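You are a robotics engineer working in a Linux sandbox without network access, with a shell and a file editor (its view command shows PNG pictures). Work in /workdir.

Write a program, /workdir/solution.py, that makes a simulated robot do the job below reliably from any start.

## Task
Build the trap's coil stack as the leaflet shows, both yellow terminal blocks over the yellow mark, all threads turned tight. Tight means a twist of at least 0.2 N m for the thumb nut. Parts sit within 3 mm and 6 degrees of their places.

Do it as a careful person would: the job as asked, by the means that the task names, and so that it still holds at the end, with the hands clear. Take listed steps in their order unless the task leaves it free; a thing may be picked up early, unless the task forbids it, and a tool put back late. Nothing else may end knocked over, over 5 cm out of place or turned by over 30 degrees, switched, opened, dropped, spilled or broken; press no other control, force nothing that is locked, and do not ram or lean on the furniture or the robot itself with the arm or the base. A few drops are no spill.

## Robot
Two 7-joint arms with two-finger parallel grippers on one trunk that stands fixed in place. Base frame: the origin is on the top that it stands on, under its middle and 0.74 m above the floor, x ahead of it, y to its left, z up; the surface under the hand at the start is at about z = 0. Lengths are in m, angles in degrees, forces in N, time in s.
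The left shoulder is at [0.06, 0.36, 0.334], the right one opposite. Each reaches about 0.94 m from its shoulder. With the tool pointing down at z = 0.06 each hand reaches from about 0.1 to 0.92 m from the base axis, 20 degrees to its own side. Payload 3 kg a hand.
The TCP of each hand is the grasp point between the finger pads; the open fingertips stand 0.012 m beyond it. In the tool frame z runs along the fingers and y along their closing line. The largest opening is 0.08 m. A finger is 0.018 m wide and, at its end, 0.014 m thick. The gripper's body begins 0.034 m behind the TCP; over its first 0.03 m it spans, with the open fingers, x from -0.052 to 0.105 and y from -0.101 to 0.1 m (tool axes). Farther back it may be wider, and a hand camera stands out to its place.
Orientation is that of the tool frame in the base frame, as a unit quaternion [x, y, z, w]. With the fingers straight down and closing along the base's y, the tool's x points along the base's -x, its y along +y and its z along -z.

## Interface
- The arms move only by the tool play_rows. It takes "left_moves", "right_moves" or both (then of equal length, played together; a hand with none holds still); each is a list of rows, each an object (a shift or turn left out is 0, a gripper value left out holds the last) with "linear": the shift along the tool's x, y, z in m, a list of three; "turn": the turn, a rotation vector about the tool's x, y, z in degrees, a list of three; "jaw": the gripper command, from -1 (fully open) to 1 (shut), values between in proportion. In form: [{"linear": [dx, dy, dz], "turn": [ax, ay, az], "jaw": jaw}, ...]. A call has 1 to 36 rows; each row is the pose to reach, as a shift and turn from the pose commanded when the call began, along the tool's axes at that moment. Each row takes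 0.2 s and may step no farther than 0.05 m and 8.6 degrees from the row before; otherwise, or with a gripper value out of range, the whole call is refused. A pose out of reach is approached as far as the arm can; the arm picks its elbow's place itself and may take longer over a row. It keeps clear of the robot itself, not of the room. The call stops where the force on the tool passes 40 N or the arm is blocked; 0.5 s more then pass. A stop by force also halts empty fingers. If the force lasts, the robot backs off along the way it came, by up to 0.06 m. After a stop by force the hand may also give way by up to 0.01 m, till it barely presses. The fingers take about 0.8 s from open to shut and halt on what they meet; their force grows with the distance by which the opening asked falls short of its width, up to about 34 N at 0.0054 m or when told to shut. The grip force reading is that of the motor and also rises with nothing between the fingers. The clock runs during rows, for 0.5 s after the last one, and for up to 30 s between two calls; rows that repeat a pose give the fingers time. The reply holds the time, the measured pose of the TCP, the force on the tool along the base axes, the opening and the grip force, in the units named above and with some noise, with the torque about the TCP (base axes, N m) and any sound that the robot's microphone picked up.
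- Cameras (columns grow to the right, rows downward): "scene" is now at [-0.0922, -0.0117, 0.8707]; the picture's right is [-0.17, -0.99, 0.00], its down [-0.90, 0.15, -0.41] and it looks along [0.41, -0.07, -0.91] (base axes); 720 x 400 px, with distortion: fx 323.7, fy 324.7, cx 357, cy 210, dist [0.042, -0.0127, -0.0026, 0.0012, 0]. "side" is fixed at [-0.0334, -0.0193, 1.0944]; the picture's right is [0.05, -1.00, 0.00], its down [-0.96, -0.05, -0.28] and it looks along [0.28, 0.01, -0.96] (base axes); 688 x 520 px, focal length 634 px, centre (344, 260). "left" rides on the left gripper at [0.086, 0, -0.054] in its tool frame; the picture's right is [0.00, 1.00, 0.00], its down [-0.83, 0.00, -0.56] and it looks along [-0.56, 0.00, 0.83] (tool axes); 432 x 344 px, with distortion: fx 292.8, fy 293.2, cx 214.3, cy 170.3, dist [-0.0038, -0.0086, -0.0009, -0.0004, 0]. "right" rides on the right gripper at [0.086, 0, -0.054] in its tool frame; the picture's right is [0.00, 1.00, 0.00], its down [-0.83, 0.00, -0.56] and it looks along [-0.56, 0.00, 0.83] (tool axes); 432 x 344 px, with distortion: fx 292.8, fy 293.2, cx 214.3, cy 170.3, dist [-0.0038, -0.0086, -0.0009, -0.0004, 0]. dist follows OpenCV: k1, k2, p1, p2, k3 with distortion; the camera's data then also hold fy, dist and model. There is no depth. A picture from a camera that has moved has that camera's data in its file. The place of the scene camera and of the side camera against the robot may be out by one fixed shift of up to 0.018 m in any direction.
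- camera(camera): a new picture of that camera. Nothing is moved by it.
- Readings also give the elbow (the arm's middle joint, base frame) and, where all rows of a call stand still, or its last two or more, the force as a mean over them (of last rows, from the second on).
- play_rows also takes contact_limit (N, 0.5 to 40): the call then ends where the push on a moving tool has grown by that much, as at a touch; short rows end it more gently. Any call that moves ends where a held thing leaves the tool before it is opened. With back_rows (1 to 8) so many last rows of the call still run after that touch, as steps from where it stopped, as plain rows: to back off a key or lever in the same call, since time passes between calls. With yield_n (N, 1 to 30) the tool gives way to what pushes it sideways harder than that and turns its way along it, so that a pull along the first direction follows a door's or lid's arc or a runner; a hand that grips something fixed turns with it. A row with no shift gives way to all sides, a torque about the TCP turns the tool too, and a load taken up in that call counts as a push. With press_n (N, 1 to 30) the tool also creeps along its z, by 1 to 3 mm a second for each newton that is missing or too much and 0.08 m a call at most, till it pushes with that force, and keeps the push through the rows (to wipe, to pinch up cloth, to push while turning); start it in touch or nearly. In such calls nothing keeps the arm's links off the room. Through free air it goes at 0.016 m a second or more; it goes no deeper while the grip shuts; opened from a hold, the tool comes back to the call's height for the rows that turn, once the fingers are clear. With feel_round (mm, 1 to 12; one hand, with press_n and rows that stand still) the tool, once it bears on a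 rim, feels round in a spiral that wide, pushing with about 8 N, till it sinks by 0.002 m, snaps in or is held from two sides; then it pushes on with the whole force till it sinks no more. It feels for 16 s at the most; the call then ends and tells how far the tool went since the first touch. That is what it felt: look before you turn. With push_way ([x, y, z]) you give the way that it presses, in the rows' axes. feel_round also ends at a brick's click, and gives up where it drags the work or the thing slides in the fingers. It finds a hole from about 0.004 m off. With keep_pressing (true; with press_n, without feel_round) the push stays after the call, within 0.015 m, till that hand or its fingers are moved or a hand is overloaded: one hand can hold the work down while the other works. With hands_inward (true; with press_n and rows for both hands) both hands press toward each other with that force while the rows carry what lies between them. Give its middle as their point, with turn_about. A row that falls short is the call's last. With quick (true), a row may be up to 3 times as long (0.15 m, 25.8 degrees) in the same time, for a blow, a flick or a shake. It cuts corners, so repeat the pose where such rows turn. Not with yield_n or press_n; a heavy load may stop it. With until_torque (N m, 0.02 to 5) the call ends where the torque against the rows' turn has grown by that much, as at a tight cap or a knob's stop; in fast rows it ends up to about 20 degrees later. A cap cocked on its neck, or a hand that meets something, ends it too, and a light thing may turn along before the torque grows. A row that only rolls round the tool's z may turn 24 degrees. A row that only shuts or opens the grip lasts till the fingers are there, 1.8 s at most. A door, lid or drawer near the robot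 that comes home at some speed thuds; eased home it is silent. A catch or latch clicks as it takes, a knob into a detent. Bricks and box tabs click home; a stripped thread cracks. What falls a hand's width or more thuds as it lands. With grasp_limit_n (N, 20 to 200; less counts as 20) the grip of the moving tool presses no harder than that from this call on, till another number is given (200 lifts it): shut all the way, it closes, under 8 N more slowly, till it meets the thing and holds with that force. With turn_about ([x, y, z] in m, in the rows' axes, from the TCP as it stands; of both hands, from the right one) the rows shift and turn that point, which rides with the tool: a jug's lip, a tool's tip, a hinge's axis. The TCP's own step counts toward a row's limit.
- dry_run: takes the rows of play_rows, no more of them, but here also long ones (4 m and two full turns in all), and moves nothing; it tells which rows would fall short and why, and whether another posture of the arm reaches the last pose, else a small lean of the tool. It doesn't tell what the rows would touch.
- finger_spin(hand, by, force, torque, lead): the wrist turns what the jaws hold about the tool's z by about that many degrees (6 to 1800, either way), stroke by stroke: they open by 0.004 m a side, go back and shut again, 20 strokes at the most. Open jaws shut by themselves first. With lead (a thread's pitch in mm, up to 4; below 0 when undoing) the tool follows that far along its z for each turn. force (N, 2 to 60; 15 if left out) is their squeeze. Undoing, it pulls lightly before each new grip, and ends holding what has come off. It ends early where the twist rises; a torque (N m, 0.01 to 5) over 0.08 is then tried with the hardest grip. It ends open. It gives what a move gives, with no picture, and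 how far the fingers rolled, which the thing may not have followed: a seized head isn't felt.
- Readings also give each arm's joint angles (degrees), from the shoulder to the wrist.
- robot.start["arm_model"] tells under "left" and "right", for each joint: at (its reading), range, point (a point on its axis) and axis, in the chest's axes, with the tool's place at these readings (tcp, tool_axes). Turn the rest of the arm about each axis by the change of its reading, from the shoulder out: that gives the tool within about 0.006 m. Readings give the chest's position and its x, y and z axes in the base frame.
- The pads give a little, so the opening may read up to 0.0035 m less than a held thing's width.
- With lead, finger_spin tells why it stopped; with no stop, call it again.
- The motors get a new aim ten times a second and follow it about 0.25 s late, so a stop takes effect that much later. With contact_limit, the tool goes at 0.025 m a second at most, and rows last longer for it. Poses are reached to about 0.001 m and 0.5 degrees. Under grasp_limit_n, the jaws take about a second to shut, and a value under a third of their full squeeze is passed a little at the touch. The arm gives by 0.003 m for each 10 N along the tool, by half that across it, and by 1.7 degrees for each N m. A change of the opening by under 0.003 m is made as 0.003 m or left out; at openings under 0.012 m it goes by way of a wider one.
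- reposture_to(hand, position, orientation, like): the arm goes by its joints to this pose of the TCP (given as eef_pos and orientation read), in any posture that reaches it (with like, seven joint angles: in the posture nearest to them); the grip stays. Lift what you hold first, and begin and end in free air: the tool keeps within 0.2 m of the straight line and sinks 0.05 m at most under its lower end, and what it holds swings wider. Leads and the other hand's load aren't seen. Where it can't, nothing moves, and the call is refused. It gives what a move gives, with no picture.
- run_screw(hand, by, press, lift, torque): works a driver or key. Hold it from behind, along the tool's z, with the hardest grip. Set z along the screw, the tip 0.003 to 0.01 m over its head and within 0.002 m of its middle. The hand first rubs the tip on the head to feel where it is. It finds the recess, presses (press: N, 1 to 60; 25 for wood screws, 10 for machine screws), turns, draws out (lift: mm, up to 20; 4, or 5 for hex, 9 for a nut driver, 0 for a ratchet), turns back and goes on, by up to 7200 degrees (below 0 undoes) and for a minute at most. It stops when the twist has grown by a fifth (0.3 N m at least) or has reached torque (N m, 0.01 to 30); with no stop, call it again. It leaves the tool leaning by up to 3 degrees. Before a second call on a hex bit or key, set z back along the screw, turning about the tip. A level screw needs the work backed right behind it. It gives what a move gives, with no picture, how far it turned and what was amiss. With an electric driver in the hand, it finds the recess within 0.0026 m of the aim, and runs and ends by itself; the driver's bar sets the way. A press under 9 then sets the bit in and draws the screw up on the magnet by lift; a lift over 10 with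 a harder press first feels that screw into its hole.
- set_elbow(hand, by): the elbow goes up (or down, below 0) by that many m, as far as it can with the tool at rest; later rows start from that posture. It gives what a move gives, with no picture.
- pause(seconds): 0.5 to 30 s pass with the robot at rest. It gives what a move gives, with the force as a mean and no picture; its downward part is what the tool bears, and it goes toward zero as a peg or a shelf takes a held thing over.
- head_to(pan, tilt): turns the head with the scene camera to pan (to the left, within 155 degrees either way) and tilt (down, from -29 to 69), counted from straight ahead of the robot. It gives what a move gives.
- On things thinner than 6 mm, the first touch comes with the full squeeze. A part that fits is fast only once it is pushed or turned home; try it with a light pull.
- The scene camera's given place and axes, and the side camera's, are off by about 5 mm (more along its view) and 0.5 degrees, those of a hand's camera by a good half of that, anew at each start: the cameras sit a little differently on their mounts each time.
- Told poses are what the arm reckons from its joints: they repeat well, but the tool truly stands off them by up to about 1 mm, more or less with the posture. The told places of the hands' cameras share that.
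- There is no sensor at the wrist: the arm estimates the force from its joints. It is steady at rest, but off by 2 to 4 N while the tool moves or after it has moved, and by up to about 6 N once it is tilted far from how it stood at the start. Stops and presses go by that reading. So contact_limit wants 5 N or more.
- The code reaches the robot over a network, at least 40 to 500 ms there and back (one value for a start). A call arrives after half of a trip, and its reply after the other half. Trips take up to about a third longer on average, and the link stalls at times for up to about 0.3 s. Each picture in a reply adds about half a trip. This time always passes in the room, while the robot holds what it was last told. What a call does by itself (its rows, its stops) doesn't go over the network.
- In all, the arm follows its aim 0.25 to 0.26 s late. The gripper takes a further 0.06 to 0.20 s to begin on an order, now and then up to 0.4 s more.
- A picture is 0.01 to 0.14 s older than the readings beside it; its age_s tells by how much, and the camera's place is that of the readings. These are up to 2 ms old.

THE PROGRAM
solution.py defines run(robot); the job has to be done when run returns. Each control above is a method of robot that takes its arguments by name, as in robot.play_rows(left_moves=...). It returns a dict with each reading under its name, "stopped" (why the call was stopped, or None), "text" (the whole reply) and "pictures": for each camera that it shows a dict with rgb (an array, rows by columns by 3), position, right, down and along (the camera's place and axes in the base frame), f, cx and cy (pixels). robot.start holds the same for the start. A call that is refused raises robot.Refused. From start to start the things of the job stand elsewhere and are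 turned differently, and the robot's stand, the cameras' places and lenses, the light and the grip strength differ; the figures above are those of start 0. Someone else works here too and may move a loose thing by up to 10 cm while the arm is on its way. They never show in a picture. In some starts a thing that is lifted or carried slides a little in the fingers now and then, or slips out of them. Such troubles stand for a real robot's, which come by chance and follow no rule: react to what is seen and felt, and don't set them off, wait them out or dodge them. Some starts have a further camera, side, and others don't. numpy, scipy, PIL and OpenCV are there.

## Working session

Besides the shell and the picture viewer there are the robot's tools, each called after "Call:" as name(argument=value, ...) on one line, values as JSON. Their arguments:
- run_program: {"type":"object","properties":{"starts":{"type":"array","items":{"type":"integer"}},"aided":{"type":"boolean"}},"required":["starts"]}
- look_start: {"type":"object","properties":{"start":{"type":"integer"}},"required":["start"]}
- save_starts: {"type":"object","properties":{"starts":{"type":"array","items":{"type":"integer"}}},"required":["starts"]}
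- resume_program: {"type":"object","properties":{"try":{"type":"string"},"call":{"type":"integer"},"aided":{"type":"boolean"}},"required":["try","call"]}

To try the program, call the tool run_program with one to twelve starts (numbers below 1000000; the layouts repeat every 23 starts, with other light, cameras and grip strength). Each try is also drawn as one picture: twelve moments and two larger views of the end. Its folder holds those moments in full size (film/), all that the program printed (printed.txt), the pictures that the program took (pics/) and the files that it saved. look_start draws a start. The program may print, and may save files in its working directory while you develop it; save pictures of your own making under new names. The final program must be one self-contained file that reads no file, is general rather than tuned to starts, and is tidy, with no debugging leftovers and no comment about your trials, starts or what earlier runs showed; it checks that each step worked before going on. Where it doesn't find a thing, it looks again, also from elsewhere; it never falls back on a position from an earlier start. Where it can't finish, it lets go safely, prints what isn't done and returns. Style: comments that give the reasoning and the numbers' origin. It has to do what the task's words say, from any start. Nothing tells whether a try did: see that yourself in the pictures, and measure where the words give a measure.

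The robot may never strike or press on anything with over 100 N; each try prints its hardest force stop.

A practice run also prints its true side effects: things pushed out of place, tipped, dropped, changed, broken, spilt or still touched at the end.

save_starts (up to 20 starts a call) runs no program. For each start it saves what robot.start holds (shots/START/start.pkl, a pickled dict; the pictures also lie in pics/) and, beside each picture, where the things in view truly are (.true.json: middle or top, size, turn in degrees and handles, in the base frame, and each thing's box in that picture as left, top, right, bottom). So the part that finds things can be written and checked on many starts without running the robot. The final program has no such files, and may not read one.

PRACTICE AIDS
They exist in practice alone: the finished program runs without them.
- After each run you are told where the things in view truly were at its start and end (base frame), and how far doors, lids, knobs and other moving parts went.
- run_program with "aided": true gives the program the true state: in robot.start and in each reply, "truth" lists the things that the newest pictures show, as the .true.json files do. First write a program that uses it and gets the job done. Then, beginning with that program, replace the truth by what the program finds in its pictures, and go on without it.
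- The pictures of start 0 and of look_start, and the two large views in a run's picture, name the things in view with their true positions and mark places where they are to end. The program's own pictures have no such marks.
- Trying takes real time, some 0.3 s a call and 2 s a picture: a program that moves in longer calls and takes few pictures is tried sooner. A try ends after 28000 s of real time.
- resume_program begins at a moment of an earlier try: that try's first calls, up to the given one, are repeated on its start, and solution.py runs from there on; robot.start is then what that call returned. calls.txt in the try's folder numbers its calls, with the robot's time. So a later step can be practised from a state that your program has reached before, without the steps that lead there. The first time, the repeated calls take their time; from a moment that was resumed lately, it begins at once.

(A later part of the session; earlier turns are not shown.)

```bash
cd /workdir && wc -l src/*.py && cat src/00_head.py src/10_parts.py
```

```text
  107 src/00_head.py
  185 src/10_parts.py
  358 src/20_vision.py
  270 src/30_kin.py
  125 src/40_arm.py
  242 src/50_bench.py
  407 src/60_job.py
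 1694 total
"""Builds the trap's coil stack on its four rods."""
import collections
import copy
import functools
import itertools
import math

import cv2
import numpy as np
from scipy.optimize import least_squares
from scipy.spatial.transform import Rotation

MM = 0.001


class Trouble(Exception):
    """A step did not work; the text says what was seen or felt."""


class Refusal(Trouble):
    """The robot would not take a call, and nothing has moved."""


# ---------------------------------------------------------------- poses (4 x 4 matrices)

inv = np.linalg.inv


def frame(axes, origin=(0, 0, 0)):
    pose = np.eye(4)
    pose[:3, :3], pose[:3, 3] = axes, origin
    return pose


def spin(axis, radians):
    """Rotation matrices about x, y or z, for one angle or an array of them."""
    k = "xyz".index(axis)
    i, j = (k + 1) % 3, (k + 2) % 3
    out = np.zeros(np.shape(radians) + (3, 3))
    out[..., i, i] = out[..., j, j] = np.cos(radians)
    out[..., j, i] = np.sin(radians)
    out[..., i, j] = -out[..., j, i]
    out[..., k, k] = 1
    return out


def shift(x=0.0, y=0.0, z=0.0):
    return frame(np.eye(3), (x, y, z))


def turn(axis, degrees):
    return frame(spin(axis, math.radians(degrees)))


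def level(x, y, z, yaw):
    return shift(x, y, z) @ turn("z", yaw)


def nudge(six):
    """The pose for a shift (m) and a rotation vector (radians)."""
    return frame(cv2.Rodrigues(np.array(six[3:], float))[0], six[:3])


def offset(start, end):
    """The inverse of nudge: from start to end, in start's axes."""
    step = inv(start) @ end
    return np.r_[step[:3, 3], Rotation.from_matrix(step[:3, :3]).as_rotvec()]


def size_of(way):
    """An offset as one length, with its turn counted at 0.1 m from the axis."""
    return np.linalg.norm(way * [1, 1, 1, 0.1, 0.1, 0.1])


def raised(pose, height):
    return shift(z=height) @ pose


def at_height(pose, height):
    return raised(pose, height - pose[2, 3])


def apply(pose, points):
    return points @ pose[:3, :3].T + pose[:3, 3]


def heading(pose):
    return math.degrees(math.atan2(pose[1, 0] - pose[0, 1], pose[0, 0] + pose[1, 1]))


def slant(pose):
    """Degrees between a pose's z axis and the upright."""
    return math.degrees(math.acos(min(1.0, max(-1.0, pose[2, 2]))))


def apart(a, b):
    """Level distance between two poses."""
    return math.hypot(*(a[:2, 3] - b[:2, 3]))


def wrap(degrees, period=360):
    return (degrees + period / 2) % period - period / 2


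# Fingers down, closing along y, the hand's camera looking along x.
DOWN = turn("y", 180)


# ---------------------------------------------------------------- the parts
# Sizes are in mm and were measured from close pictures of the parts. Each part's frame lies in
# the middle of its underside, with x along its length; terminal blocks and the mark are at -y.

class Solid:
    """An upright box (size: length and width) or cylinder (size: radius), with holes in it."""

    def __init__(self, x, y, size, low, high, holes=()):
        self.edged = True
        self.round = np.isscalar(size)
        self.middle = np.array([x, y, (low + high) / 2]) * MM
        self.half = np.array([*([size, size] if self.round else np.divide(size, 2)), (high - low) / 2]) * MM
        self.holes = holes

    def edges(self, eye, spacing):
        """Points along the edges that an eye may see, and the edges' directions there."""
        def line(a, b):
            length = np.linalg.norm(b - a)
            share = np.linspace(0, 1, 3 + int(length / spacing))[1:-1, None]
            return self.middle + a + share * (b - a), np.tile((b - a) / length, (len(share), 1))

        up = np.array([0, 0, self.half[2]])
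        if self.round:
            radius = self.half[0]
            angle = np.linspace(0, 2 * np.pi, 10 + int(6 * radius / spacing), endpoint=False)
            ring = spin("z", angle)
            pieces = [(self.middle + ring[:, :, 0] * radius + end, ring[:, :, 1]) for end in (up, -up)]
            dx, dy = (eye - self.middle)[:2]
            grazing = math.acos(radius / max(math.hypot(dx, dy), radius))
            posts = spin("z", math.atan2(dy, dx) + np.array([grazing, -grazing]))[:, :, 0] * radius
        else:
            posts = np.array([(1, 1, 0), (-1, 1, 0), (-1, -1, 0), (1, -1, 0)]) * self.half
            pieces = [line(posts[k - 1] + end, posts[k] + end) for k in range(4) for end in (up, -up)]
        return pieces + [line(post - up, post + up) for post in posts]

    def crossing(self, points, ways):
        """How far along each ray it enters and leaves this solid."""
        points = points - self.middle
        ways = np.where(np.abs(ways) < 1e-9, 1e-9, ways)
        enter = (-np.sign(ways) * self.half - points) / ways
        leave = (np.sign(ways) * self.half - points) / ways
        if self.round:
            a, b = (ways[:, :2] ** 2).sum(1), (points * ways)[:, :2].sum(1)
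            root = np.sqrt(np.maximum(b * b - a * ((points[:, :2] ** 2).sum(1) - self.half[0] ** 2), 0))
            enter[:, :2], leave[:, :2] = ((-b - root) / a)[:, None], ((-b + root) / a)[:, None]
        return enter.max(1), leave.min(1)

    def hides(self, points, eye):
        ways = eye - points
        ways /= np.linalg.norm(ways, axis=1)[:, None]
        enter, leave = self.crossing(points, ways)
        enter = np.maximum(enter, 0)
        hidden = leave - enter > 0.3 * MM
        for hole in self.holes:
            first, last = hole.crossing(points, ways)
            hidden &= (first > enter + 0.1 * MM) | (last < leave - 0.1 * MM)
        return hidden

    def screen(self, place):
        """A copy at a place that only hides things, 1 mm larger since parts have that much play."""
        other = copy.copy(self)
        other.middle, other.half, other.holes, other.edged = apply(place, self.middle), self.half + MM, (), False
        return other

    def corners(self):
        return self.middle + np.array(list(itertools.product((-1, 1), repeat=3))) * self.half


def outline(solids, eye, spacing):
    """The points on the edges of these solids that the eye does see, and their directions."""
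    pieces = [piece for solid in solids if solid.edged
              for each in (solid, *solid.holes) for piece in each.edges(eye, spacing)]
    points, ways = (np.vstack(part) for part in zip(*pieces))
    seen = ~np.any([solid.hides(points, eye) for solid in solids], axis=0)
    return points[seen], ways[seen]


RODS = [(47, 36), (-47, 36), (-47, -36), (47, -36)]
BASE_TOP, ROD_TOP = 14, 108


def tube(x, y, outer, inner, low, high):
    return Solid(x, y, outer, low, high, [Solid(x, y, inner, low, high)])


def plate(hole, middle_hole):
    holes = [Solid(x, y, hole, 0, 5) for x, y in RODS] + [Solid(0, 0, middle_hole, 0, 5)]
    return Solid(0, 0, (118, 96), 0, 5, holes)


class Kind:
    """One kind of part.

    solids: its shape; the first of them gives the outline by which it is searched for.
    tint: its colour against the mat round it, as (log R/G, log B/G, log G), and the spread of that.
    period: the turn (degrees) after which it looks the same; 0 for a round part.
    grip: the hand's turns against the part, the width that the jaws read on it (mm), and the
        height on the part (mm) down to which the fingertips go.
    yellow: where its terminal block or mark is."""

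    def __init__(self, name, solids, tint, spread, period, grip=((), 0, 0), count=1, yellow=None):
        self.name, self.solids, self.period, self.count, self.yellow = name, solids, period, count, yellow
        self.tint, self.spread = np.array(tint), np.array(spread)
        self.hand_turns, self.width, self.tips = grip[0], grip[1] * MM, grip[2] * MM
        self.opening = min(self.width + 15 * MM, 0.08)
        self.corners = np.vstack([solid.corners() for solid in solids])
        self.half = np.abs(self.corners).max(0) * [1, 1, 0.5]
        self.radius = math.hypot(*self.half[:2]) if period else self.half[0]
        self.small = self.radius < 0.05
        first = solids[0]
        # The ways in which it may rest: the pose, the outline's half sizes and the outline's height.
        self.rests = [(np.eye(4), first.half[:1 if first.round else 2], first.middle[2] + first.half[2])]


ANY_TURN = range(0, 360, 15)
# The base plate's rim is bevelled, so its outline lies 2 mm under its top; the rods' tips taper.
BASE = Kind("base", [Solid(0, 0, (180, 150), 0, BASE_TOP - 2), Solid(0, -59, (34, 12), BASE_TOP, BASE_TOP + 0.1),
                     *(Solid(x, y, 2.9, BASE_TOP, ROD_TOP - 3.5) for x, y in RODS)],
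            (0.15, 0.35, 0.3), (0.15, 0.45, 0.9), 360, yellow=(0, -59, BASE_TOP))
# A coil is taken across its winding, between the bosses and clear of the terminal block.
COIL = [plate(4.1, 21), tube(0, 0, 37.5, 21, 5, 20), tube(0, 0, 36.2, 21, 20, 22), tube(0, 0, 25.5, 21, 22, 22.1),
        Solid(0, -43.3, (26, 8.4), 5, 16.5), *(tube(x, y, 6.9, 4.1, 5, 22) for x, y in RODS)]
COIL_GRIP = ((90, 270, 78, 102, 258, 282), 74, 6.5)
RED = Kind("red coil", COIL, (1.2, 0.05, -0.8), (0.45, 0.5, 0.7), 360, COIL_GRIP, yellow=(0, -44, 16))
BLUE = Kind("blue coil", COIL, (-0.18, 0.72, -0.45), (0.22, 0.3, 0.6), 360, COIL_GRIP, yellow=(0, -44, 16))
CRADLE = Kind("cell cradle", [plate(3.5, 7.8), Solid(0, 0, (79.4, 31.5), 5, 16, [Solid(0, 0, (72, 24.5), 5, 16)])],
              (0.37, -0.1, 0.1), (0.12, 0.17, 0.5), 180, ((0, 180), 31, 6.5))
CLAMP = Kind("clamp plate", [plate(3.7, 16), tube(0, 0, 20.3, 16, 5, 19.5)],
             (0.22, 0.15, -0.75), (0.16, 0.32, 0.45), 180, (ANY_TURN, 40, 6.5))
# The cell is 70 mm long with its chamfered caps. It is held above the 11 mm that go into the pocket.
CELL = Kind("glass cell", [Solid(0, 0, (58, 22), 0, 22), *(Solid(x, 0, (5.2, 20.4), 0, 22) for x in (-31.6, 31.6))],
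            (0.13, 0.3, 0.3), (0.1, 0.25, 0.55), 180, ((0, 180), 21.5, 12.5))
# A sleeve is held by its top, since the rod comes through it toward the palm.
SLEEVE = Kind("spacer sleeve", [tube(0, 0, 8, 3.9, 0, 27.6)], (0.2, 0.15, 0.25), (0.1, 0.15, 0.55), 0,
              (ANY_TURN, 15, 18.5), count=4)
SLEEVE.rests.append((shift(-0.014, 0, 0.008) @ turn("y", 90), np.array([0.014, 0.008]), 0.008))
NUT = Kind("thumb nut", [tube(0, 0, 12.5, 3.1, 5, 15), tube(0, 0, 7.7, 3.1, 0, 5)],
           (0.42, -0.5, 0.1), (0.18, 0.3, 0.7), 0, (ANY_TURN, 25, 4), count=4)
NUT.rests += [(shift(-0.01, 0, 0.0125) @ turn("y", 90), np.array([0.005, 0.0125]), 0.0125),
              (shift(z=0.015) @ turn("y", 180), np.array([0.0125]), 0.01)]
KINDS = [RED, BLUE, CRADLE, CLAMP, CELL, NUT, SLEEVE]  # the large ones first

# The leaflet's steps 2 to 8: each part and its place on the base.
STEPS = ([(RED, shift(z=0.014)), (CRADLE, shift(z=0.036)), (CELL, shift(z=0.041))]
         + [(SLEEVE, shift(x * MM, y * MM, 0.041)) for x, y in RODS]
         + [(BLUE, shift(z=0.069)), (CLAMP, shift(z=0.091))]
         + [(NUT, shift(x * MM, y * MM, 0.096)) for x, y in RODS[::2] + RODS[1::2]])  # crosswise

# The leaflet itself: a board that leans back by 30 degrees from its lower edge.
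LEAFLET = [Solid(0, 151.5, (420, 303), -1, 0)]
LEAFLET_LEAN = turn("x", 60)


class Thing:
    """A part and where it is. Of a sighting, share tells how many edges fit and merit how sure it is."""

    def __init__(self, kind, pose, share=0.0, merit=0.0):
        self.kind, self.pose, self.share, self.merit = kind, pose, share, merit

    def middle(self):
        return self.pose @ shift(z=self.kind.half[2])

    def holds(self, other):
        """Whether the other's middle lies within this part's outline."""
        return (np.abs(offset(self.middle(), other.middle())[:2]) < self.kind.half[:2] + 2 * MM).all()

    def upright(self):
        return slant(self.pose) < 45

    def lying(self):
        return 45 <= slant(self.pose) < 135

    def lowest(self):
        """The height of its lowest point."""
        up = np.abs(self.pose[2, :3])
        return min(apply(self.pose, solid.middle)[2] - solid.half[2] * up[2]
                   - (solid.half[0] * math.hypot(*up[:2]) if solid.round else solid.half[:2] @ up[:2])
                   for solid in self.kind.solids)

    def footing(self):
        """The level pose under its middle, with x along its length."""
        along = self.pose[:, 2 if self.lying() else 0]
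        return level(*self.middle()[:2, 3], self.lowest(), math.degrees(math.atan2(along[1], along[0])))
```

```bash
cd /workdir && cat src/30_kin.py
```

```text
# ---------------------------------------------------------------- the arms' shape and reach

# Link lengths and joint ranges as the robot's arm model gives them, with all joints at zero.
# The left arm is the mirror image of the right one.
UPPER_ARM = np.array([0.0825, 0, 0.316])
FOREARM = np.array([-0.0825, 0, 0.384])
WRIST = np.array([-0.088, 0, 0.207])
LOWEST = np.array([-164, -99, -164, 6, -164, -33, -209])
HIGHEST = np.array([164, 99, 164, 174, 164, 130, 119])  # joint 6 cut short: hand off the forearm

# Balls that cover the right arm: link, x, y, z, radius (mm). Links 0 to 2 are counted from the
# shoulder, 3 from the elbow, 4 and 5 from the wrist, and 6, the gripper and its camera, from the TCP.
BALLS = np.array(
    [(0, 0, y, z, 62) for y, z in ((-68, 0), (68, 0), (-30, -75), (30, -75))]
    + [(1, 0, y, 80, 60) for y in (-30, 30)]
    + [(2, 0, 0, 160, 60), (2, 35, 0, 240, 66), (3, 0, -52, 0, 60), (3, 0, 52, 0, 60),
       (3, -50, 0, 60, 66), (3, -82, 0, 130, 58), (3, -82, 0, 190, 56),
       (4, 0, 45, -140, 50), (4, 0, 75, -75, 42), (4, 0, 75, 0, 55), (4, 0, 0, 0, 55),
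       (5, -45, 0, 0, 55), (5, -88, 0, -5, 50), (5, -88, 0, 40, 48),
       (6, 0, 0, -120, 45), (6, 0, -58, -125, 32), (6, 0, 58, -125, 32),
       (6, 0, -91, -45, 12), (6, 0, 91, -45, 12), (6, -30, 0, -58, 22),
       (6, 86, 0, -54, 20), (6, 52, 0, -68, 16), (6, 72, 0, -85, 18)]
    + [(6, 0, y, -64, 30) for y in (-75, -45, -15, 15, 45, 75)], float) * [1, MM, MM, MM, MM]


def finger_balls(opening):
    """Balls round both fingers, which are 14 mm thick at the end and thicker toward the root."""
    return np.array([(6, 0, side * (opening / 2 + out), z, radius) for side in (-1, 1)
                     for out, z, radius in ((0.007, 0.002, 0.011), (0.009, -0.013, 0.012),
                                            (0.013, -0.026, 0.014))])


def load_balls(held):
    """Balls round a part whose pose is given in the tool's frame."""
    steps = [np.linspace(0.012 - a, a - 0.012, 4) if a > 0.015 else [0] for a in held.kind.half[:2]]
    middles = apply(held.middle(), np.array(list(itertools.product(*steps, [0]))))
    return np.c_[np.full(len(middles), 6), middles, np.full(len(middles), 0.016)]


class Linkage:
    """Where an arm's links are for given joint angles (degrees), and the other way round."""

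    def __init__(self, side):
        self.side = side  # 1 for the left arm, -1 for the right
        self.shoulder = np.array([0.06, 0.36 * side, 0.334])
        self.sense = np.array([-side, 1, -side, 1, -side, 1, -side])

    def links(self, joints):
        """Axes and origins of the seven links, for one posture or an array of them."""
        angles = np.radians(joints) * self.sense
        axes = list(itertools.accumulate((spin("zy"[i % 2], angles[..., i]) for i in range(7)), np.matmul))
        elbow = self.shoulder + axes[2] @ UPPER_ARM
        wrist = elbow + axes[3] @ FOREARM
        shoulder = np.broadcast_to(self.shoulder, elbow.shape)
        return axes, [shoulder] * 3 + [elbow, wrist, wrist, wrist + axes[5] @ WRIST]

    def tool(self, joints):
        axes, origins = self.links(joints)
        return frame(axes[6], origins[6])

    def balls(self, joints, balls):
        """The balls' middles in the base frame: postures by balls by 3."""
        axes, origins = (np.stack(part, 1)[:, balls[:, 0].astype(int)] for part in self.links(joints))
        local = balls[:, 1:4].copy()
        local[balls[:, 0] < 6, 1] *= -self.side
        return origins + np.einsum("knij,nj->kni", axes, local)

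    def postures(self, pose):
        """All postures that give this tool pose, with joint 7 stepped through its range.

        Joint 7 fixes the wrist's place, that fixes the elbow's bend, and the line from the
        shoulder to the wrist, seen from both sides of the wrist, then fixes joints 5 and 6."""
        q7 = np.radians(np.arange(LOWEST[6], HIGHEST[6], 1.5)) * self.sense[6]
        hand = pose[:3, :3] @ spin("z", -q7)
        span = pose[:3, 3] - hand @ WRIST - self.shoulder
        upper, fore = np.linalg.norm(UPPER_ARM), np.linalg.norm(FOREARM)
        found = []
        with np.errstate(invalid="ignore", divide="ignore"):
            q4 = (np.arccos(((span ** 2).sum(1) - upper ** 2 - fore ** 2) / (2 * upper * fore))
                  + math.atan2(UPPER_ARM[0], UPPER_ARM[2]) - math.atan2(FOREARM[0], FOREARM[2]))
            from_arm = spin("y", -q4) @ UPPER_ARM + FOREARM
            from_hand = np.einsum("nji,nj->ni", hand, span)
            for flip in (1, -1):
                q6 = (np.arctan2(-from_hand[:, 0], from_hand[:, 2])
                      + flip * np.arccos(from_arm[:, 2] / np.hypot(from_hand[:, 0], from_hand[:, 2])))
                between = np.einsum("nij,nj->ni", spin("y", q6), from_hand)
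                q5 = np.arctan2(0, from_arm[:, 0]) - np.arctan2(between[:, 1], between[:, 0])
                m = hand @ spin("y", -q6) @ spin("z", -q5) @ spin("y", -q4)
                for k in (1, -1):
                    found.append(np.c_[np.arctan2(k * m[:, 1, 2], k * m[:, 0, 2]), k * np.arccos(m[:, 2, 2]),
                                       np.arctan2(k * m[:, 2, 1], -k * m[:, 2, 0]), q4, q5, q6, q7])
            joints = (np.degrees(np.vstack(found)) * self.sense - LOWEST) % 360 + LOWEST
            return joints[(joints <= HIGHEST).all(1)]

    def follow(self, joints, pose):
        """The postures along a straight move, which the arm makes with the least joint motion."""
        start = self.tool(joints)
        way = offset(start, pose)
        steps = 1 + int(max(np.linalg.norm(way[:3]) / 0.012, np.linalg.norm(way[3:]) / 0.1))
        path = [joints]
        for k in [*range(1, steps + 1), steps]:
            axes, origins = self.links(path[-1])
            pivots = np.array([axes[i][:, (2, 1)[i % 2]] for i in range(7)]) * self.sense[:, None]
            jacobian = np.vstack([np.cross(pivots, origins[6] - np.array(origins)).T, pivots.T])
            error = offset(frame(axes[6], origins[6]), start @ nudge(way * k / steps))
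            error = np.r_[axes[6] @ error[:3], axes[6] @ error[3:]]
            path.append(path[-1] + np.degrees(np.linalg.pinv(jacobian) @ error))


def room_to_limits(joints):
    return np.minimum(joints - LOWEST, HIGHEST - joints).min(-1)


def awkwardness(joints):
    """A cost for postures near a joint's limit or twisted far from elbow-up."""
    near = np.exp(-np.minimum(joints - LOWEST, HIGHEST - joints) / 6).sum(-1)
    return 3 * near + ((joints[..., [0, 2, 4]] / [200, 130, 160]) ** 2).sum(-1)


def block(pose, half, radius=0.0):
    """An obstacle: a box with these half sizes, grown by radius in its own x and y."""
    return inv(pose), half, radius


def blocks_of(thing):
    """A block for each piece of a part that is worth one."""
    return [block(thing.pose @ shift(*solid.middle), solid.half * [1 - solid.round, 1 - solid.round, 1],
                  solid.half[0] * solid.round) for solid in thing.kind.solids if solid.half[2] > 2 * MM]


def distances(points, blocks):
    """From each point to the nearest block."""
    poses, halves, radii = (np.array(part, np.float32) for part in zip(*blocks))
    local = points.reshape(-1, 3).astype(np.float32) @ poses[:, :3, :3].reshape(-1, 3).T
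    beyond = np.maximum(np.abs(local + poses[:, :3, 3].ravel()) - halves.ravel(), 0) ** 2
    across = np.maximum(np.sqrt(beyond[:, 0::3] + beyond[:, 1::3]) - radii, 0)
    return np.sqrt((across ** 2 + beyond[:, 2::3]).min(1)).reshape(points.shape[:-1])


def pedestal(side):
    """An arm's fixed column and the foot that trails behind it, as the cameras show them."""
    return [block(shift(0.06, 0.36 * side, 0.15), (0, 0, 0.15), 0.064),
            block(shift(0.0, 0.36 * side, 0.04), (0.06, 0.005, 0.045), 0.07),
            block(shift(-0.03, 0.36 * side, 0.01), (0.045, 0.075, 0.012), 0.02)]


# The head's post: a round foot, a plate on it, the bar, and the head.
POST = [block(shift(0, 0, 0.045), (0, 0, 0.045), 0.05),
        block(shift(-0.016, 0, 0.1), (0.09, 0.025, 0.012)),
        block(shift(0, 0, 0.5), (0, 0, 0.4), 0.022),
        block(shift(-0.04, 0, 0.88), (0, 0, 0.08), 0.11)]


SHY = 15 * MM  # the robot seldom agrees to go nearer to itself than this


def keep_out(side):
    """Round each column's foot the robot keeps more room than it needs; dry_run gave the size."""
    return block(shift(0.069, 0.35 * side, 0.06), (0, 0, 0.06), 0.081)


class Space:
    """Tells where one arm may be, with what it holds, and finds ways there.

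    other: blocks for the other arm. barred: tool poses that the robot would not go to."""

    def __init__(self, linkage, blocks, other, opening, held=None, barred=()):
        self.linkage, self.barred = linkage, barred
        self.blocks = blocks + POST
        self.own = pedestal(linkage.side) + [keep_out(linkage.side)]
        self.other = other + pedestal(-linkage.side) + [keep_out(-linkage.side)]
        self.hand = np.vstack([BALLS, finger_balls(opening)])
        self.laden = np.vstack([self.hand, load_balls(held)]) if held else self.hand

    def room(self, joints, at_work=False):
        """For each posture, the least room to the things round it, and that to the robot itself.

        In case something has been overlooked, the links stay 60 mm over the table and the hand
        30 mm. At work the fingers may come down to it, and their load is meant to touch."""
        balls = self.hand if at_work else self.laden
        link, radius = balls[:, 0], balls[:, 4]
        middles = self.linkage.balls(joints, balls)

        def to(blocks, first_link):
            return (distances(middles[:, link >= first_link], blocks) - radius[link >= first_link]).min(1)

        height = middles[..., 2] - radius - np.where(link < 6, 0.06, 0 if at_work else 0.03)
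        outer, inner = link >= 4, link <= 2
        pairs = np.linalg.norm(middles[:, outer, None] - middles[:, None, inner], axis=3)
        pairs -= radius[outer, None] + radius[inner]
        return (np.minimum(to(self.blocks, 1), height[:, :len(BALLS) if at_work else None].min(1)),
                np.min([pairs.min((1, 2)), to(self.own, 3), to(self.other, 2)], 0))

    def allows(self, path):
        """Whether a straight move through these postures stays in range and touches nothing."""
        return (room_to_limits(path).min() > 1.5 and np.abs(np.diff(path, axis=0)).max() < 12
                and np.min(self.room(path, True)) > 0.5 * MM)

    def reach(self, start, end, near):
        """The cheapest posture at start from which a straight move gets to end: (cost, joints)."""
        options = self.linkage.postures(end)
        options = options[room_to_limits(options) > 3]
        if not len(options) or any(size_of(offset(start, pose)) < 0.02 for pose in self.barred):
            return None
        things, itself = self.room(options, True)
        cost = (awkwardness(options) + np.abs(options - near).max(1) / 300
                + 3 * np.exp(-things / 0.012) + 3 * np.exp((SHY - itself) / 0.012))
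        cost[np.minimum(things, itself) < 2.5 * MM] = np.inf
        for _ in range(6):
            if cost.min() == np.inf:
                break
            best = options[cost.argmin()]
            path = self.linkage.follow(best, start)
            if self.allows(path) and room_to_limits(path).min() > 3 and np.min(self.room(path[-1:])) > 0.008:
                return cost.min() + awkwardness(path[-1]) / 2, path[-1]
            cost[np.abs(options - best).max(1) < 15] = np.inf
        return None

    def route(self, start, goal, rng, direct=True):
        """Postures from start to goal, with a free straight line in joint space between each two."""
        def clearance(path):
            things, itself = self.room(path)
            return np.minimum(things, itself - SHY)

        ends = np.array([start, goal])
        at_ends = clearance(ends) - 0.001
        steepest = max(60, *(slant(self.linkage.tool(q) @ DOWN) + 10 for q in (start, goal)))

        def roomy(path):  # 15 mm off everything, or less close to an end that has less
            need = (at_ends + np.abs(path[:, None] - ends).max(2) * 0.0005).min(1)
            return (clearance(path) >= np.minimum(need, 0.015)).all()

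        def free(a, b):
            path = np.linspace(a, b, 2 + int(np.abs(a - b).max() / 1.5))
            if self.linkage.links(path)[0][6][:, 2, 2].max() > -math.cos(math.radians(steepest)):
                return False
            return roomy(path[::5]) and roomy(path)

        def shorten(path):
            if len(path) <= 2:
                return path
            last = next(k for k in range(len(path) - 1, 0, -1) if k == 1 or free(path[0], path[k]))
            return path[:1] + shorten(path[last:])

        if direct:  # straight there, or else over things
            over = [self.linkage.follow(q, raised(self.linkage.tool(q), 0.08))[-1] for q in ends]
            for between in ([], over[:1], over[1:], over):
                path = [start, *between, goal]
                if all(room_to_limits(q) > 2 for q in between) and all(map(free, path, path[1:])):
                    return path
        # Two trees grow from the ends, toward postures strewn ever wider round the direct line.
        trees = [[[start]], [[goal]]]
        for k in range(2500):
            aim = start + (goal - start) * rng.random() + rng.normal(0, 12 + min(k / 8, 45), 7)
            aim = np.clip(aim, LOWEST + 3, HIGHEST - 3)
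            tree, other = trees[k % 2], trees[1 - k % 2]
            branch = min(tree, key=lambda b: np.abs(b[-1] - aim).sum())
            aim = branch[-1] + (aim - branch[-1]) * min(1, rng.uniform(10, 60) / np.abs(aim - branch[-1]).max())
            if not (roomy(aim[None]) and free(branch[-1], aim)):
                continue
            tree.append(branch + [aim])
            facing = min(other, key=lambda b: np.abs(b[-1] - aim).sum())
            if free(aim, facing[-1]):
                path = tree[-1] + facing[::-1]
                path = path if k % 2 == 0 else path[::-1]
                return shorten(path) if direct else path
        return None
```

```bash
cd /workdir && cat src/40_arm.py src/50_bench.py
```

```text
# ---------------------------------------------------------------- moving one arm

FOLDED = np.array([0, -47, 0, 114, 0, 113, 0.0])  # the hand high over its own shoulder, out of the head's view


class Arm:
    """One arm with its gripper and camera. readings is shared by both and kept up to date."""

    def __init__(self, robot, readings, name):
        self.robot, self.readings, self.name = robot, readings, name
        self.linkage = Linkage(1 if name == "left" else -1)
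        self.aim = self.pose()  # the commanded pose, from which rows count
        self.opening, self.shut = 0.08, False
        self.held = None  # a Thing, with its pose in the tool's frame
        self.lost_at = None  # the tool's pose when a part slipped out
        self.mount = np.eye(4)
        self.parked = np.r_[self.joints()[0], FOLDED[1:]]  # not swung round until the wall's place is known
        self.barred = []  # tool poses that the robot refused or fell short of
        self.base = None  # the base's pose as this arm's joints and camera have it
        self.camera = inv(self.aim) @ View(robot.start["pictures"][name]).pose

    def call(self, control, **arguments):
        try:
            reply = getattr(self.robot, control)(**arguments)
        except self.robot.Refused as refusal:
            raise Refusal(f"{control} was refused ({refusal})") from refusal
        self.readings.update(reply)
        return reply

    def read(self, what):
        return self.readings[f"{self.name}_{what}"]

    def pose(self):
        return frame(Rotation.from_quat(self.read("orientation")).as_matrix(), self.read("eef_pos"))

    def joints(self):
        return np.array(self.read("joint angles"))

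    def grips(self, kind):
        """Whether the jaws stand at this kind's width. Pads give, and round parts sink into their grooves."""
        return abs(self.read("finger_gap") - kind.width) < 2.5 * MM and self.read("finger_force") > 8

    def arrive(self, goal, stopped, slack):
        """Notes where a move ended. A row that falls short is not told, so the pose is checked too."""
        error = offset(goal, self.pose())
        astray = np.linalg.norm(error[:3]) > slack or np.linalg.norm(error[3:]) > math.radians(3)
        self.aim = self.pose() if stopped or astray else goal
        if self.held and ("left the tool" in (stopped or "") or self.read("finger_gap") < self.held.kind.width - 5 * MM):
            name, self.held, self.lost_at = self.held.kind.name, None, self.pose()
            raise Trouble(f"the {name} slipped out of the fingers")
        if astray and not stopped:
            raise Trouble(f"the {self.name} arm fell short of its aim")

    def moves(self, ways):
        """The argument of play_rows or dry_run for these offsets from the commanded pose."""
        return {f"{self.name}_moves": [{"linear": way[:3].tolist(), "turn": np.degrees(way[3:]).tolist()}
                                       for way in ways]}

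    def would_reach(self, poses):
        """Whether the robot agrees to go straight from pose to pose."""
        reply = self.call("dry_run", **self.moves(offset(self.aim, pose) for pose in poses))
        return "fall short" not in reply["text"]

    def slide(self, goal, step=0.025, ease=1.0, **options):
        """A straight move; with ease over 1 it slows toward its end. Gives why it was stopped, if it was."""
        way = offset(self.aim, goal)
        count = math.ceil(ease * max(np.linalg.norm(way[:3]) / step, np.linalg.norm(way[3:]) / 0.1))
        shares = 1 - np.linspace(1, 0, min(max(count, 1), 36) + 1)[1:] ** ease
        stopped = self.call("play_rows", **self.moves(np.outer(shares, way)), **options)["stopped"]
        self.arrive(goal, stopped, 4 * MM)
        return stopped

    def feel(self, goal, newtons=7):
        """A slow straight move that ends at a touch. Under 6 N the force's own error would stop it."""
        return self.slide(goal, 0.005, 1.5, contact_limit=newtons)

    def feel_for_hole(self):
        """Spirals on what the part bears on until it sinks. Gives whether it sank."""
        start = self.pose()
        self.call("play_rows", **self.moves(np.zeros((3, 6))), press_n=8, feel_round=4,
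                  push_way=(-start[2, :3]).tolist())
        self.arrive(self.pose(), None, 4 * MM)
        return start[2, 3] - self.aim[2, 3] > 2 * MM

    def set_jaws(self, opening, **options):
        self.call("play_rows", **{f"{self.name}_moves": [{"jaw": 1 - opening / 0.04}]}, **options)
        self.opening, self.shut = max(opening, self.read("finger_gap")), opening == 0

    def swing(self, joints):
        """A move that is straight in the joints, cut up to keep reposture_to's bounds.

        Gives False if the robot refused it, or took another posture than the one asked for."""
        start = self.joints()
        track = self.linkage.links(np.linspace(start, joints, 21))[1][6]
        if (np.linalg.norm(track - np.linspace(track[0], track[-1], 21), axis=1).max() > 0.15
                or track[:, 2].min() < track[[0, -1], 2].min() - 0.035):
            return self.swing((start + joints) / 2) and self.swing(joints)
        goal = self.linkage.tool(joints)
        try:
            stopped = self.call("reposture_to", hand=self.name, position=goal[:3, 3].tolist(), like=joints.tolist(),
                                orientation=Rotation.from_matrix(goal[:3, :3]).as_quat().tolist())["stopped"]
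        except Refusal:
            return False
        self.arrive(goal, stopped, 4 * MM)
        if stopped:
            raise Trouble(f"the {self.name} arm was stopped on its way: {stopped}")
        return np.abs(self.joints() - joints).max() < 15

    def view(self):
        """A picture from the hand's camera, without the fingers."""
        view = View(self.call("camera", camera=self.name)["pictures"][self.name], self.mount)
        inner = self.read("finger_gap") / 2
        for side in (-1, 1):
            view.cover(apply(self.pose(), np.array(
                [(x, side * (inner + y), z) for x in (-0.0105, 0.0105)
                 for y, z in ((0, 0.012), (0.014, 0.012), (0, -0.034), (0.028, -0.034))])))
        return view

    def blocks(self, joints):
        """This arm in a posture, as an obstacle for the other."""
        balls = BALLS[[0, 1, 2, 3, 6, 8, 9, 12, 15, 18, 21, 26, 29, 34]]
        middles = self.linkage.balls(joints[None], balls)[0]
        return [block(shift(*middle), (0, 0, radius), radius) for middle, radius in zip(middles, balls[:, 4] + 0.04 * (balls[:, 0] > 0))]


# ---------------------------------------------------------------- knowing what is where

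class Bench:
    """What is known of the table, and the moves that serve to find it out."""

    def __init__(self, robot):
        readings = dict(robot.start)
        self.arms = [Arm(robot, readings, name) for name in ("left", "right")]
        self.active = None  # one arm works at a time
        self.base = self.leaflet = None
        self.head_error = np.zeros(3)  # the shift that sets the head's camera right
        self.loose, self.built = [], []
        self.last_seen = None  # where to begin looking for a part that has gone missing
        self.dropped = None  # the kind of a part that may have fallen anywhere
        self.sides = itertools.count()  # each search looks from another side than the last
        self.rng = np.random.default_rng(0)

    def wall(self):
        """The base is fixed to the bench. A duct on the wall runs 0.4 m behind it, with tools under it."""
        return [block(self.base @ shift(0, 0.885, 0), (2.0, 0.5, 2.0)), block(self.base @ shift(0, 0.365, 0), (2.0, 0.05, 0.07))]

    def fixtures(self):
        """Blocks for the leaflet, the wall behind it, the base and what is built on it."""
        if self.leaflet is None:  # until it has been seen, anything ahead may be as high as it is
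            return [block(shift(0.9, 0, 0), (0.65, 1.0, 0.255))] + (self.wall() if self.base is not None else [])
        board = LEAFLET[0]
        # The rods count as thin: the gripper is narrower where it passes them than its balls are.
        return ([block(self.leaflet @ LEAFLET_LEAN @ shift(*board.middle), board.half + 0.008),
                 block(self.leaflet @ shift(0, 0.17, 0), (0.215, 0.03, 0.265)),
                 block(self.base, (0.09, 0.075, BASE_TOP * MM)), *self.wall()]
                + [block(self.base @ shift(x * MM, y * MM), (0, 0, ROD_TOP * MM), 1 * MM) for x, y in RODS]
                + [each for part in self.built for each in blocks_of(Thing(part.kind, self.base @ part.pose))])

    def screens(self):
        return [solid.screen(part.pose) for part in self.built for solid in part.kind.solids]

    def space(self, arm, opening=None, held=None, without=None):
        other = next(each for each in self.arms if each is not arm)
        blocks = self.fixtures() + [each for thing in self.loose if thing is not without for each in blocks_of(thing)[:2]]
        posture = other.parked if other is self.active else other.joints()
        return Space(arm.linkage, blocks, other.blocks(posture), opening or arm.opening, held, arm.barred)

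    def travel(self, arm, joints):
        """Takes an arm to a posture, by another way if the robot refuses the first."""
        if self.active not in (None, arm):
            self.travel(self.active, self.active.parked)
        self.active = arm
        goal = arm.linkage.tool(joints)
        for attempt in range(4):
            path = self.space(arm, held=arm.held).route(arm.joints(), joints, self.rng, direct=attempt == 0)
            if path is None:
                break
            if all(arm.swing(posture) for posture in path[1:]) or size_of(offset(goal, arm.aim)) < 1 * MM:
                return
        arm.barred.append(goal)
        raise Trouble(f"no way was found for the {arm.name} arm")

    def park(self):
        for arm in self.arms:
            if np.abs(arm.joints() - arm.parked).max() > 5:
                self.travel(arm, arm.parked)
                self.active = None

    def viewpoints(self, arm, spot, distance):
        """Postures that give the arm's camera a clear view of a spot: (cost, joints, heading), best first."""
        space = self.space(arm)
        sight = arm.camera[:3, :3] @ [0, -0.12, 1]  # above the picture's middle, clear of the fingers
        found = []
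        for tilt, yaw in itertools.product((0, 25), range(0, 360, 30)):
            pose = turn("z", yaw) @ DOWN @ turn("y", tilt)
            eye = spot - pose[:3, :3] @ sight * distance
            pose[:3, 3] = eye - pose[:3, :3] @ arm.camera[:3, 3]
            line = np.linspace(spot, eye, 12)[4:]
            if distances(line, POST + pedestal(1) + pedestal(-1) + self.fixtures()[:1]).min() > 0.025:
                option = space.reach(pose, pose, arm.joints())
                if option:
                    found.append((option[0] + tilt / 100 + 0.5 * (arm is not self.active), option[1], yaw))
        return sorted(found, key=lambda each: each[0])

    def on_mat(self, places):
        """The mat is 1.4 m wide, and is free up to the tools by the wall; the robot's feet stand on it."""
        x, y = places[:, 0] - 0.06, np.abs(np.abs(places[:, 1]) - 0.36)
        feet = (np.hypot(x, y) < 0.08) | (x < 0.04) & (y < 0.12) | (np.hypot(*places[:, :2].T) < 0.06)
        return (np.abs(apply(inv(self.base), places)[:, :2] - [0, -0.05]) < [0.69, 0.37]).all(1) & ~feet

    def fallen(self, view):
        """Sightings of the kind that was dropped, on or against the base, the stack or other parts."""
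        kind = self.dropped
        blocks = self.fixtures() + [each for thing in self.loose if not thing.kind.small and thing.kind is not kind
                                    for each in blocks_of(thing)]

        def credible(thing):
            if kind.period:
                return thing.lowest() > -4 * MM and (thing.lowest() > 3 * MM or slant(thing.pose) > 3)
            if any(apart(thing.middle(), self.base @ shift(x * MM, y * MM)) < 0.009 for x, y in RODS):
                return kind is NUT and thing.upright() and thing.lowest() > 0.09 and not any(
                    part.kind is NUT and apart(thing.pose, self.base @ part.pose) < 0.02 for part in self.built)
            foot, middle = distances(np.array([thing.footing()[:3, 3], thing.middle()[:3, 3]]), blocks)
            return thing.lowest() > 3 * MM and foot < 5 * MM and middle > 3 * MM  # borne, and not sunk in

        return list(filter(credible, perched(view, kind)))

    def note(self, view):
        """Brings the list of loose parts up to date from a picture. Gives those that it shows."""
        kinds = [kind for kind in KINDS if sum(part.kind is kind for part in self.built) < kind.count]
        view.cover(apply(self.leaflet @ LEAFLET_LEAN, LEAFLET[0].corners() * [1.06, 1.04, 1]))
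        view.keep_to(self.on_mat)
        close = view.pose[2, 3] < 0.42 and view.open.any()
        things = self.fallen(view) if self.dropped and close else []
        for solid in BASE.solids + self.screens():
            view.cover(apply(self.base, solid.corners()))
        if view.open.any():
            # A sleeve is easily knocked over; a nut topples only in a fall.
            toppled = [SLEEVE, self.dropped] + [thing.kind for thing in self.loose if not thing.upright()]
            things += [thing for kind in kinds for thing in candidates(view, kind, kind in toppled)]
        # A piece of a part that is half out of sight can pass for a smaller part.
        cut = [thing for thing in self.loose if not view.shows(apply(thing.pose, thing.kind.corners)).all()]
        seen = [thing for thing in sightings(view, things, self.loose) if thing.lowest() > 3 * MM
                or not any(other.kind.radius > thing.kind.radius and other.holds(thing) for other in cut)]
        for kind in kinds:
            new = [thing for thing in seen if thing.kind is kind]
            old = [thing for thing in self.loose if thing.kind is kind and not any(each.holds(thing) for each in seen)
                   and all(apart(thing.middle(), each.middle()) > 0.035 for each in new)]
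            old.sort(key=lambda thing: view.shows(thing.middle()[None, :3, 3])[0])  # missed here: doubtful
            left = kind.count - sum(part.kind is kind for part in self.built)
            self.loose = [thing for thing in self.loose if thing.kind is not kind] + (new + old)[:left + 1]
        return seen

    def head_view(self):
        view = View(self.arms[0].call("camera", camera="scene")["pictures"]["scene"])
        view.pose[:3, 3] += self.head_error
        return view

    def find_base(self, view):
        """Notes the base if the picture shows it, and with it where the arms can wait clear of the wall."""
        bases = sightings(view, candidates(view, BASE))
        if bases:
            self.base = bases[0].pose
            for arm in self.arms:
                postures = FOLDED + np.outer([0, 10, -10, 20, -20, 30, -30, 45, -45], np.eye(7)[0])
                room = Space(arm.linkage, self.wall(), [], 0.08).room(postures)[0]
                arm.parked = postures[np.minimum(room, 0.02).argmax()]
        return bool(bases)

    def survey(self):
        """Finds the base, the leaflet and the parts, and sets the cameras right against the base."""
        self.find_base(self.head_view())
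        for pan in (None, 0, 25, -25):
            self.park()
            if pan is not None:
                self.arms[0].call("head_to", pan=pan, tilt=64)
            view = self.head_view()
            leaflet = find_leaflet(view)
            if self.find_base(view) and leaflet is not None:
                break
        else:
            raise Trouble("the base and the leaflet were not found")
        self.leaflet, by_head = leaflet, self.base
        for arm in self.arms:
            self.calibrate(arm)
        self.head_error = self.base[:3, 3] - by_head[:3, 3]
        self.leaflet = shift(*self.head_error) @ leaflet
        view.pose[:3, 3] += self.head_error
        self.note(view)

    def calibrate(self, arm):
        """Finds how a hand's camera truly sits, from views of the bare base from three sides.

        An error in the camera's place turns with the hand, while the base stays put."""
        views, poses, headings = [], [], []
        for distance in (0.32, 0.25, 0.28, 0.3, 0.34, 0.27):
            options = self.viewpoints(arm, self.base[:3, 3] + [0, 0, 0.03], distance)
            if not options:
                continue
            _, joints, yaw = min(options, key=lambda each: each[0] + sum(
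                3 * math.exp(-(wrap(each[2] - other) / 70) ** 2) for other in headings))
            self.travel(arm, joints)
            view = arm.view()
            headings.append(yaw)
            found = [thing.pose for thing in sightings(view, candidates(view, BASE)) if apart(thing.pose, self.base) < 0.12]
            if not found:
                continue
            views, poses = views + [view], poses + found[:1]
            if len(views) < 3:
                continue
            guess = level(*np.mean(poses, 0)[:2, 3], 0, heading(np.mean(poses, 0)))
            numbers, share = fit(views, BASE.solids, lambda n, each: inv(each.told @ nudge(n[:6])) @ guess @ nudge(n[6:]),
                                 np.r_[spreads(2.5, 2.5, 5, 0.4, 0.4, 0.4), spreads(5, 5, 0, 0, 0, 1)], 8)
            if share > 0.55:
                arm.mount, arm.base = nudge(numbers[:6]), guess @ nudge(numbers[6:])
                self.base = arm.base
                return
        raise Trouble(f"the {arm.name} hand's camera did not make out the base")

    def look_at(self, spot, distance, choice=0):
        """The arm that sees a spot best and its picture, or None. choice picks another side to look from."""
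        for _ in range(3):
            options = [(*option, arm) for arm in self.arms for option in self.viewpoints(arm, spot, distance)]
            if not options:
                break
            best = min(options, key=lambda each: each[0])
            _, joints, _, arm = min(options, key=lambda each: each[0] + abs(wrap(each[2] - best[2] - 110 * choice)) / 60)
            try:
                self.travel(arm, joints)
                return arm, arm.view()
            except Trouble as trouble:
                print(f"Looking from elsewhere: {trouble}.")
        return None

    def look_for_parts(self, spot, distance=0.3, choice=0):
        look = self.look_at(np.array([*spot[:2], 0]), distance, choice)
        if look:
            self.note(look[1])

    def search_for(self, kind, near):
        """Makes sure that a part of this kind is known. Gives False if none is found.

        It looks near the part's last place, by the head, then all over. If that is in vain the part
        may have fallen onto something, so the next rounds begin at the base and allow for that."""
        def known():
            return any(thing.kind is kind for thing in self.loose)

        spots = [apply(self.base, np.array([x, y, 0]))
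                 for x in np.linspace(-0.52, 0.52, 5) for y in (0.17, -0.04, -0.25)]
        for _ in range(3):
            for _ in range(3 if self.dropped else 1):
                if near is not None and not known():
                    self.look_for_parts(near, 0.27, next(self.sides))
            if not known():
                self.park()
                self.note(self.head_view())
            todo = list(spots)
            while todo and not known():
                here = (self.active or self.arms[0]).pose()[:3, 3]
                nearest = np.linalg.norm(todo - here, axis=1).argmin()
                self.look_for_parts(todo.pop(nearest), 0.36, next(self.sides) if self.dropped else 0)
            if known():
                return True
            self.dropped, near = kind, self.base[:3, 3]
        return False
```

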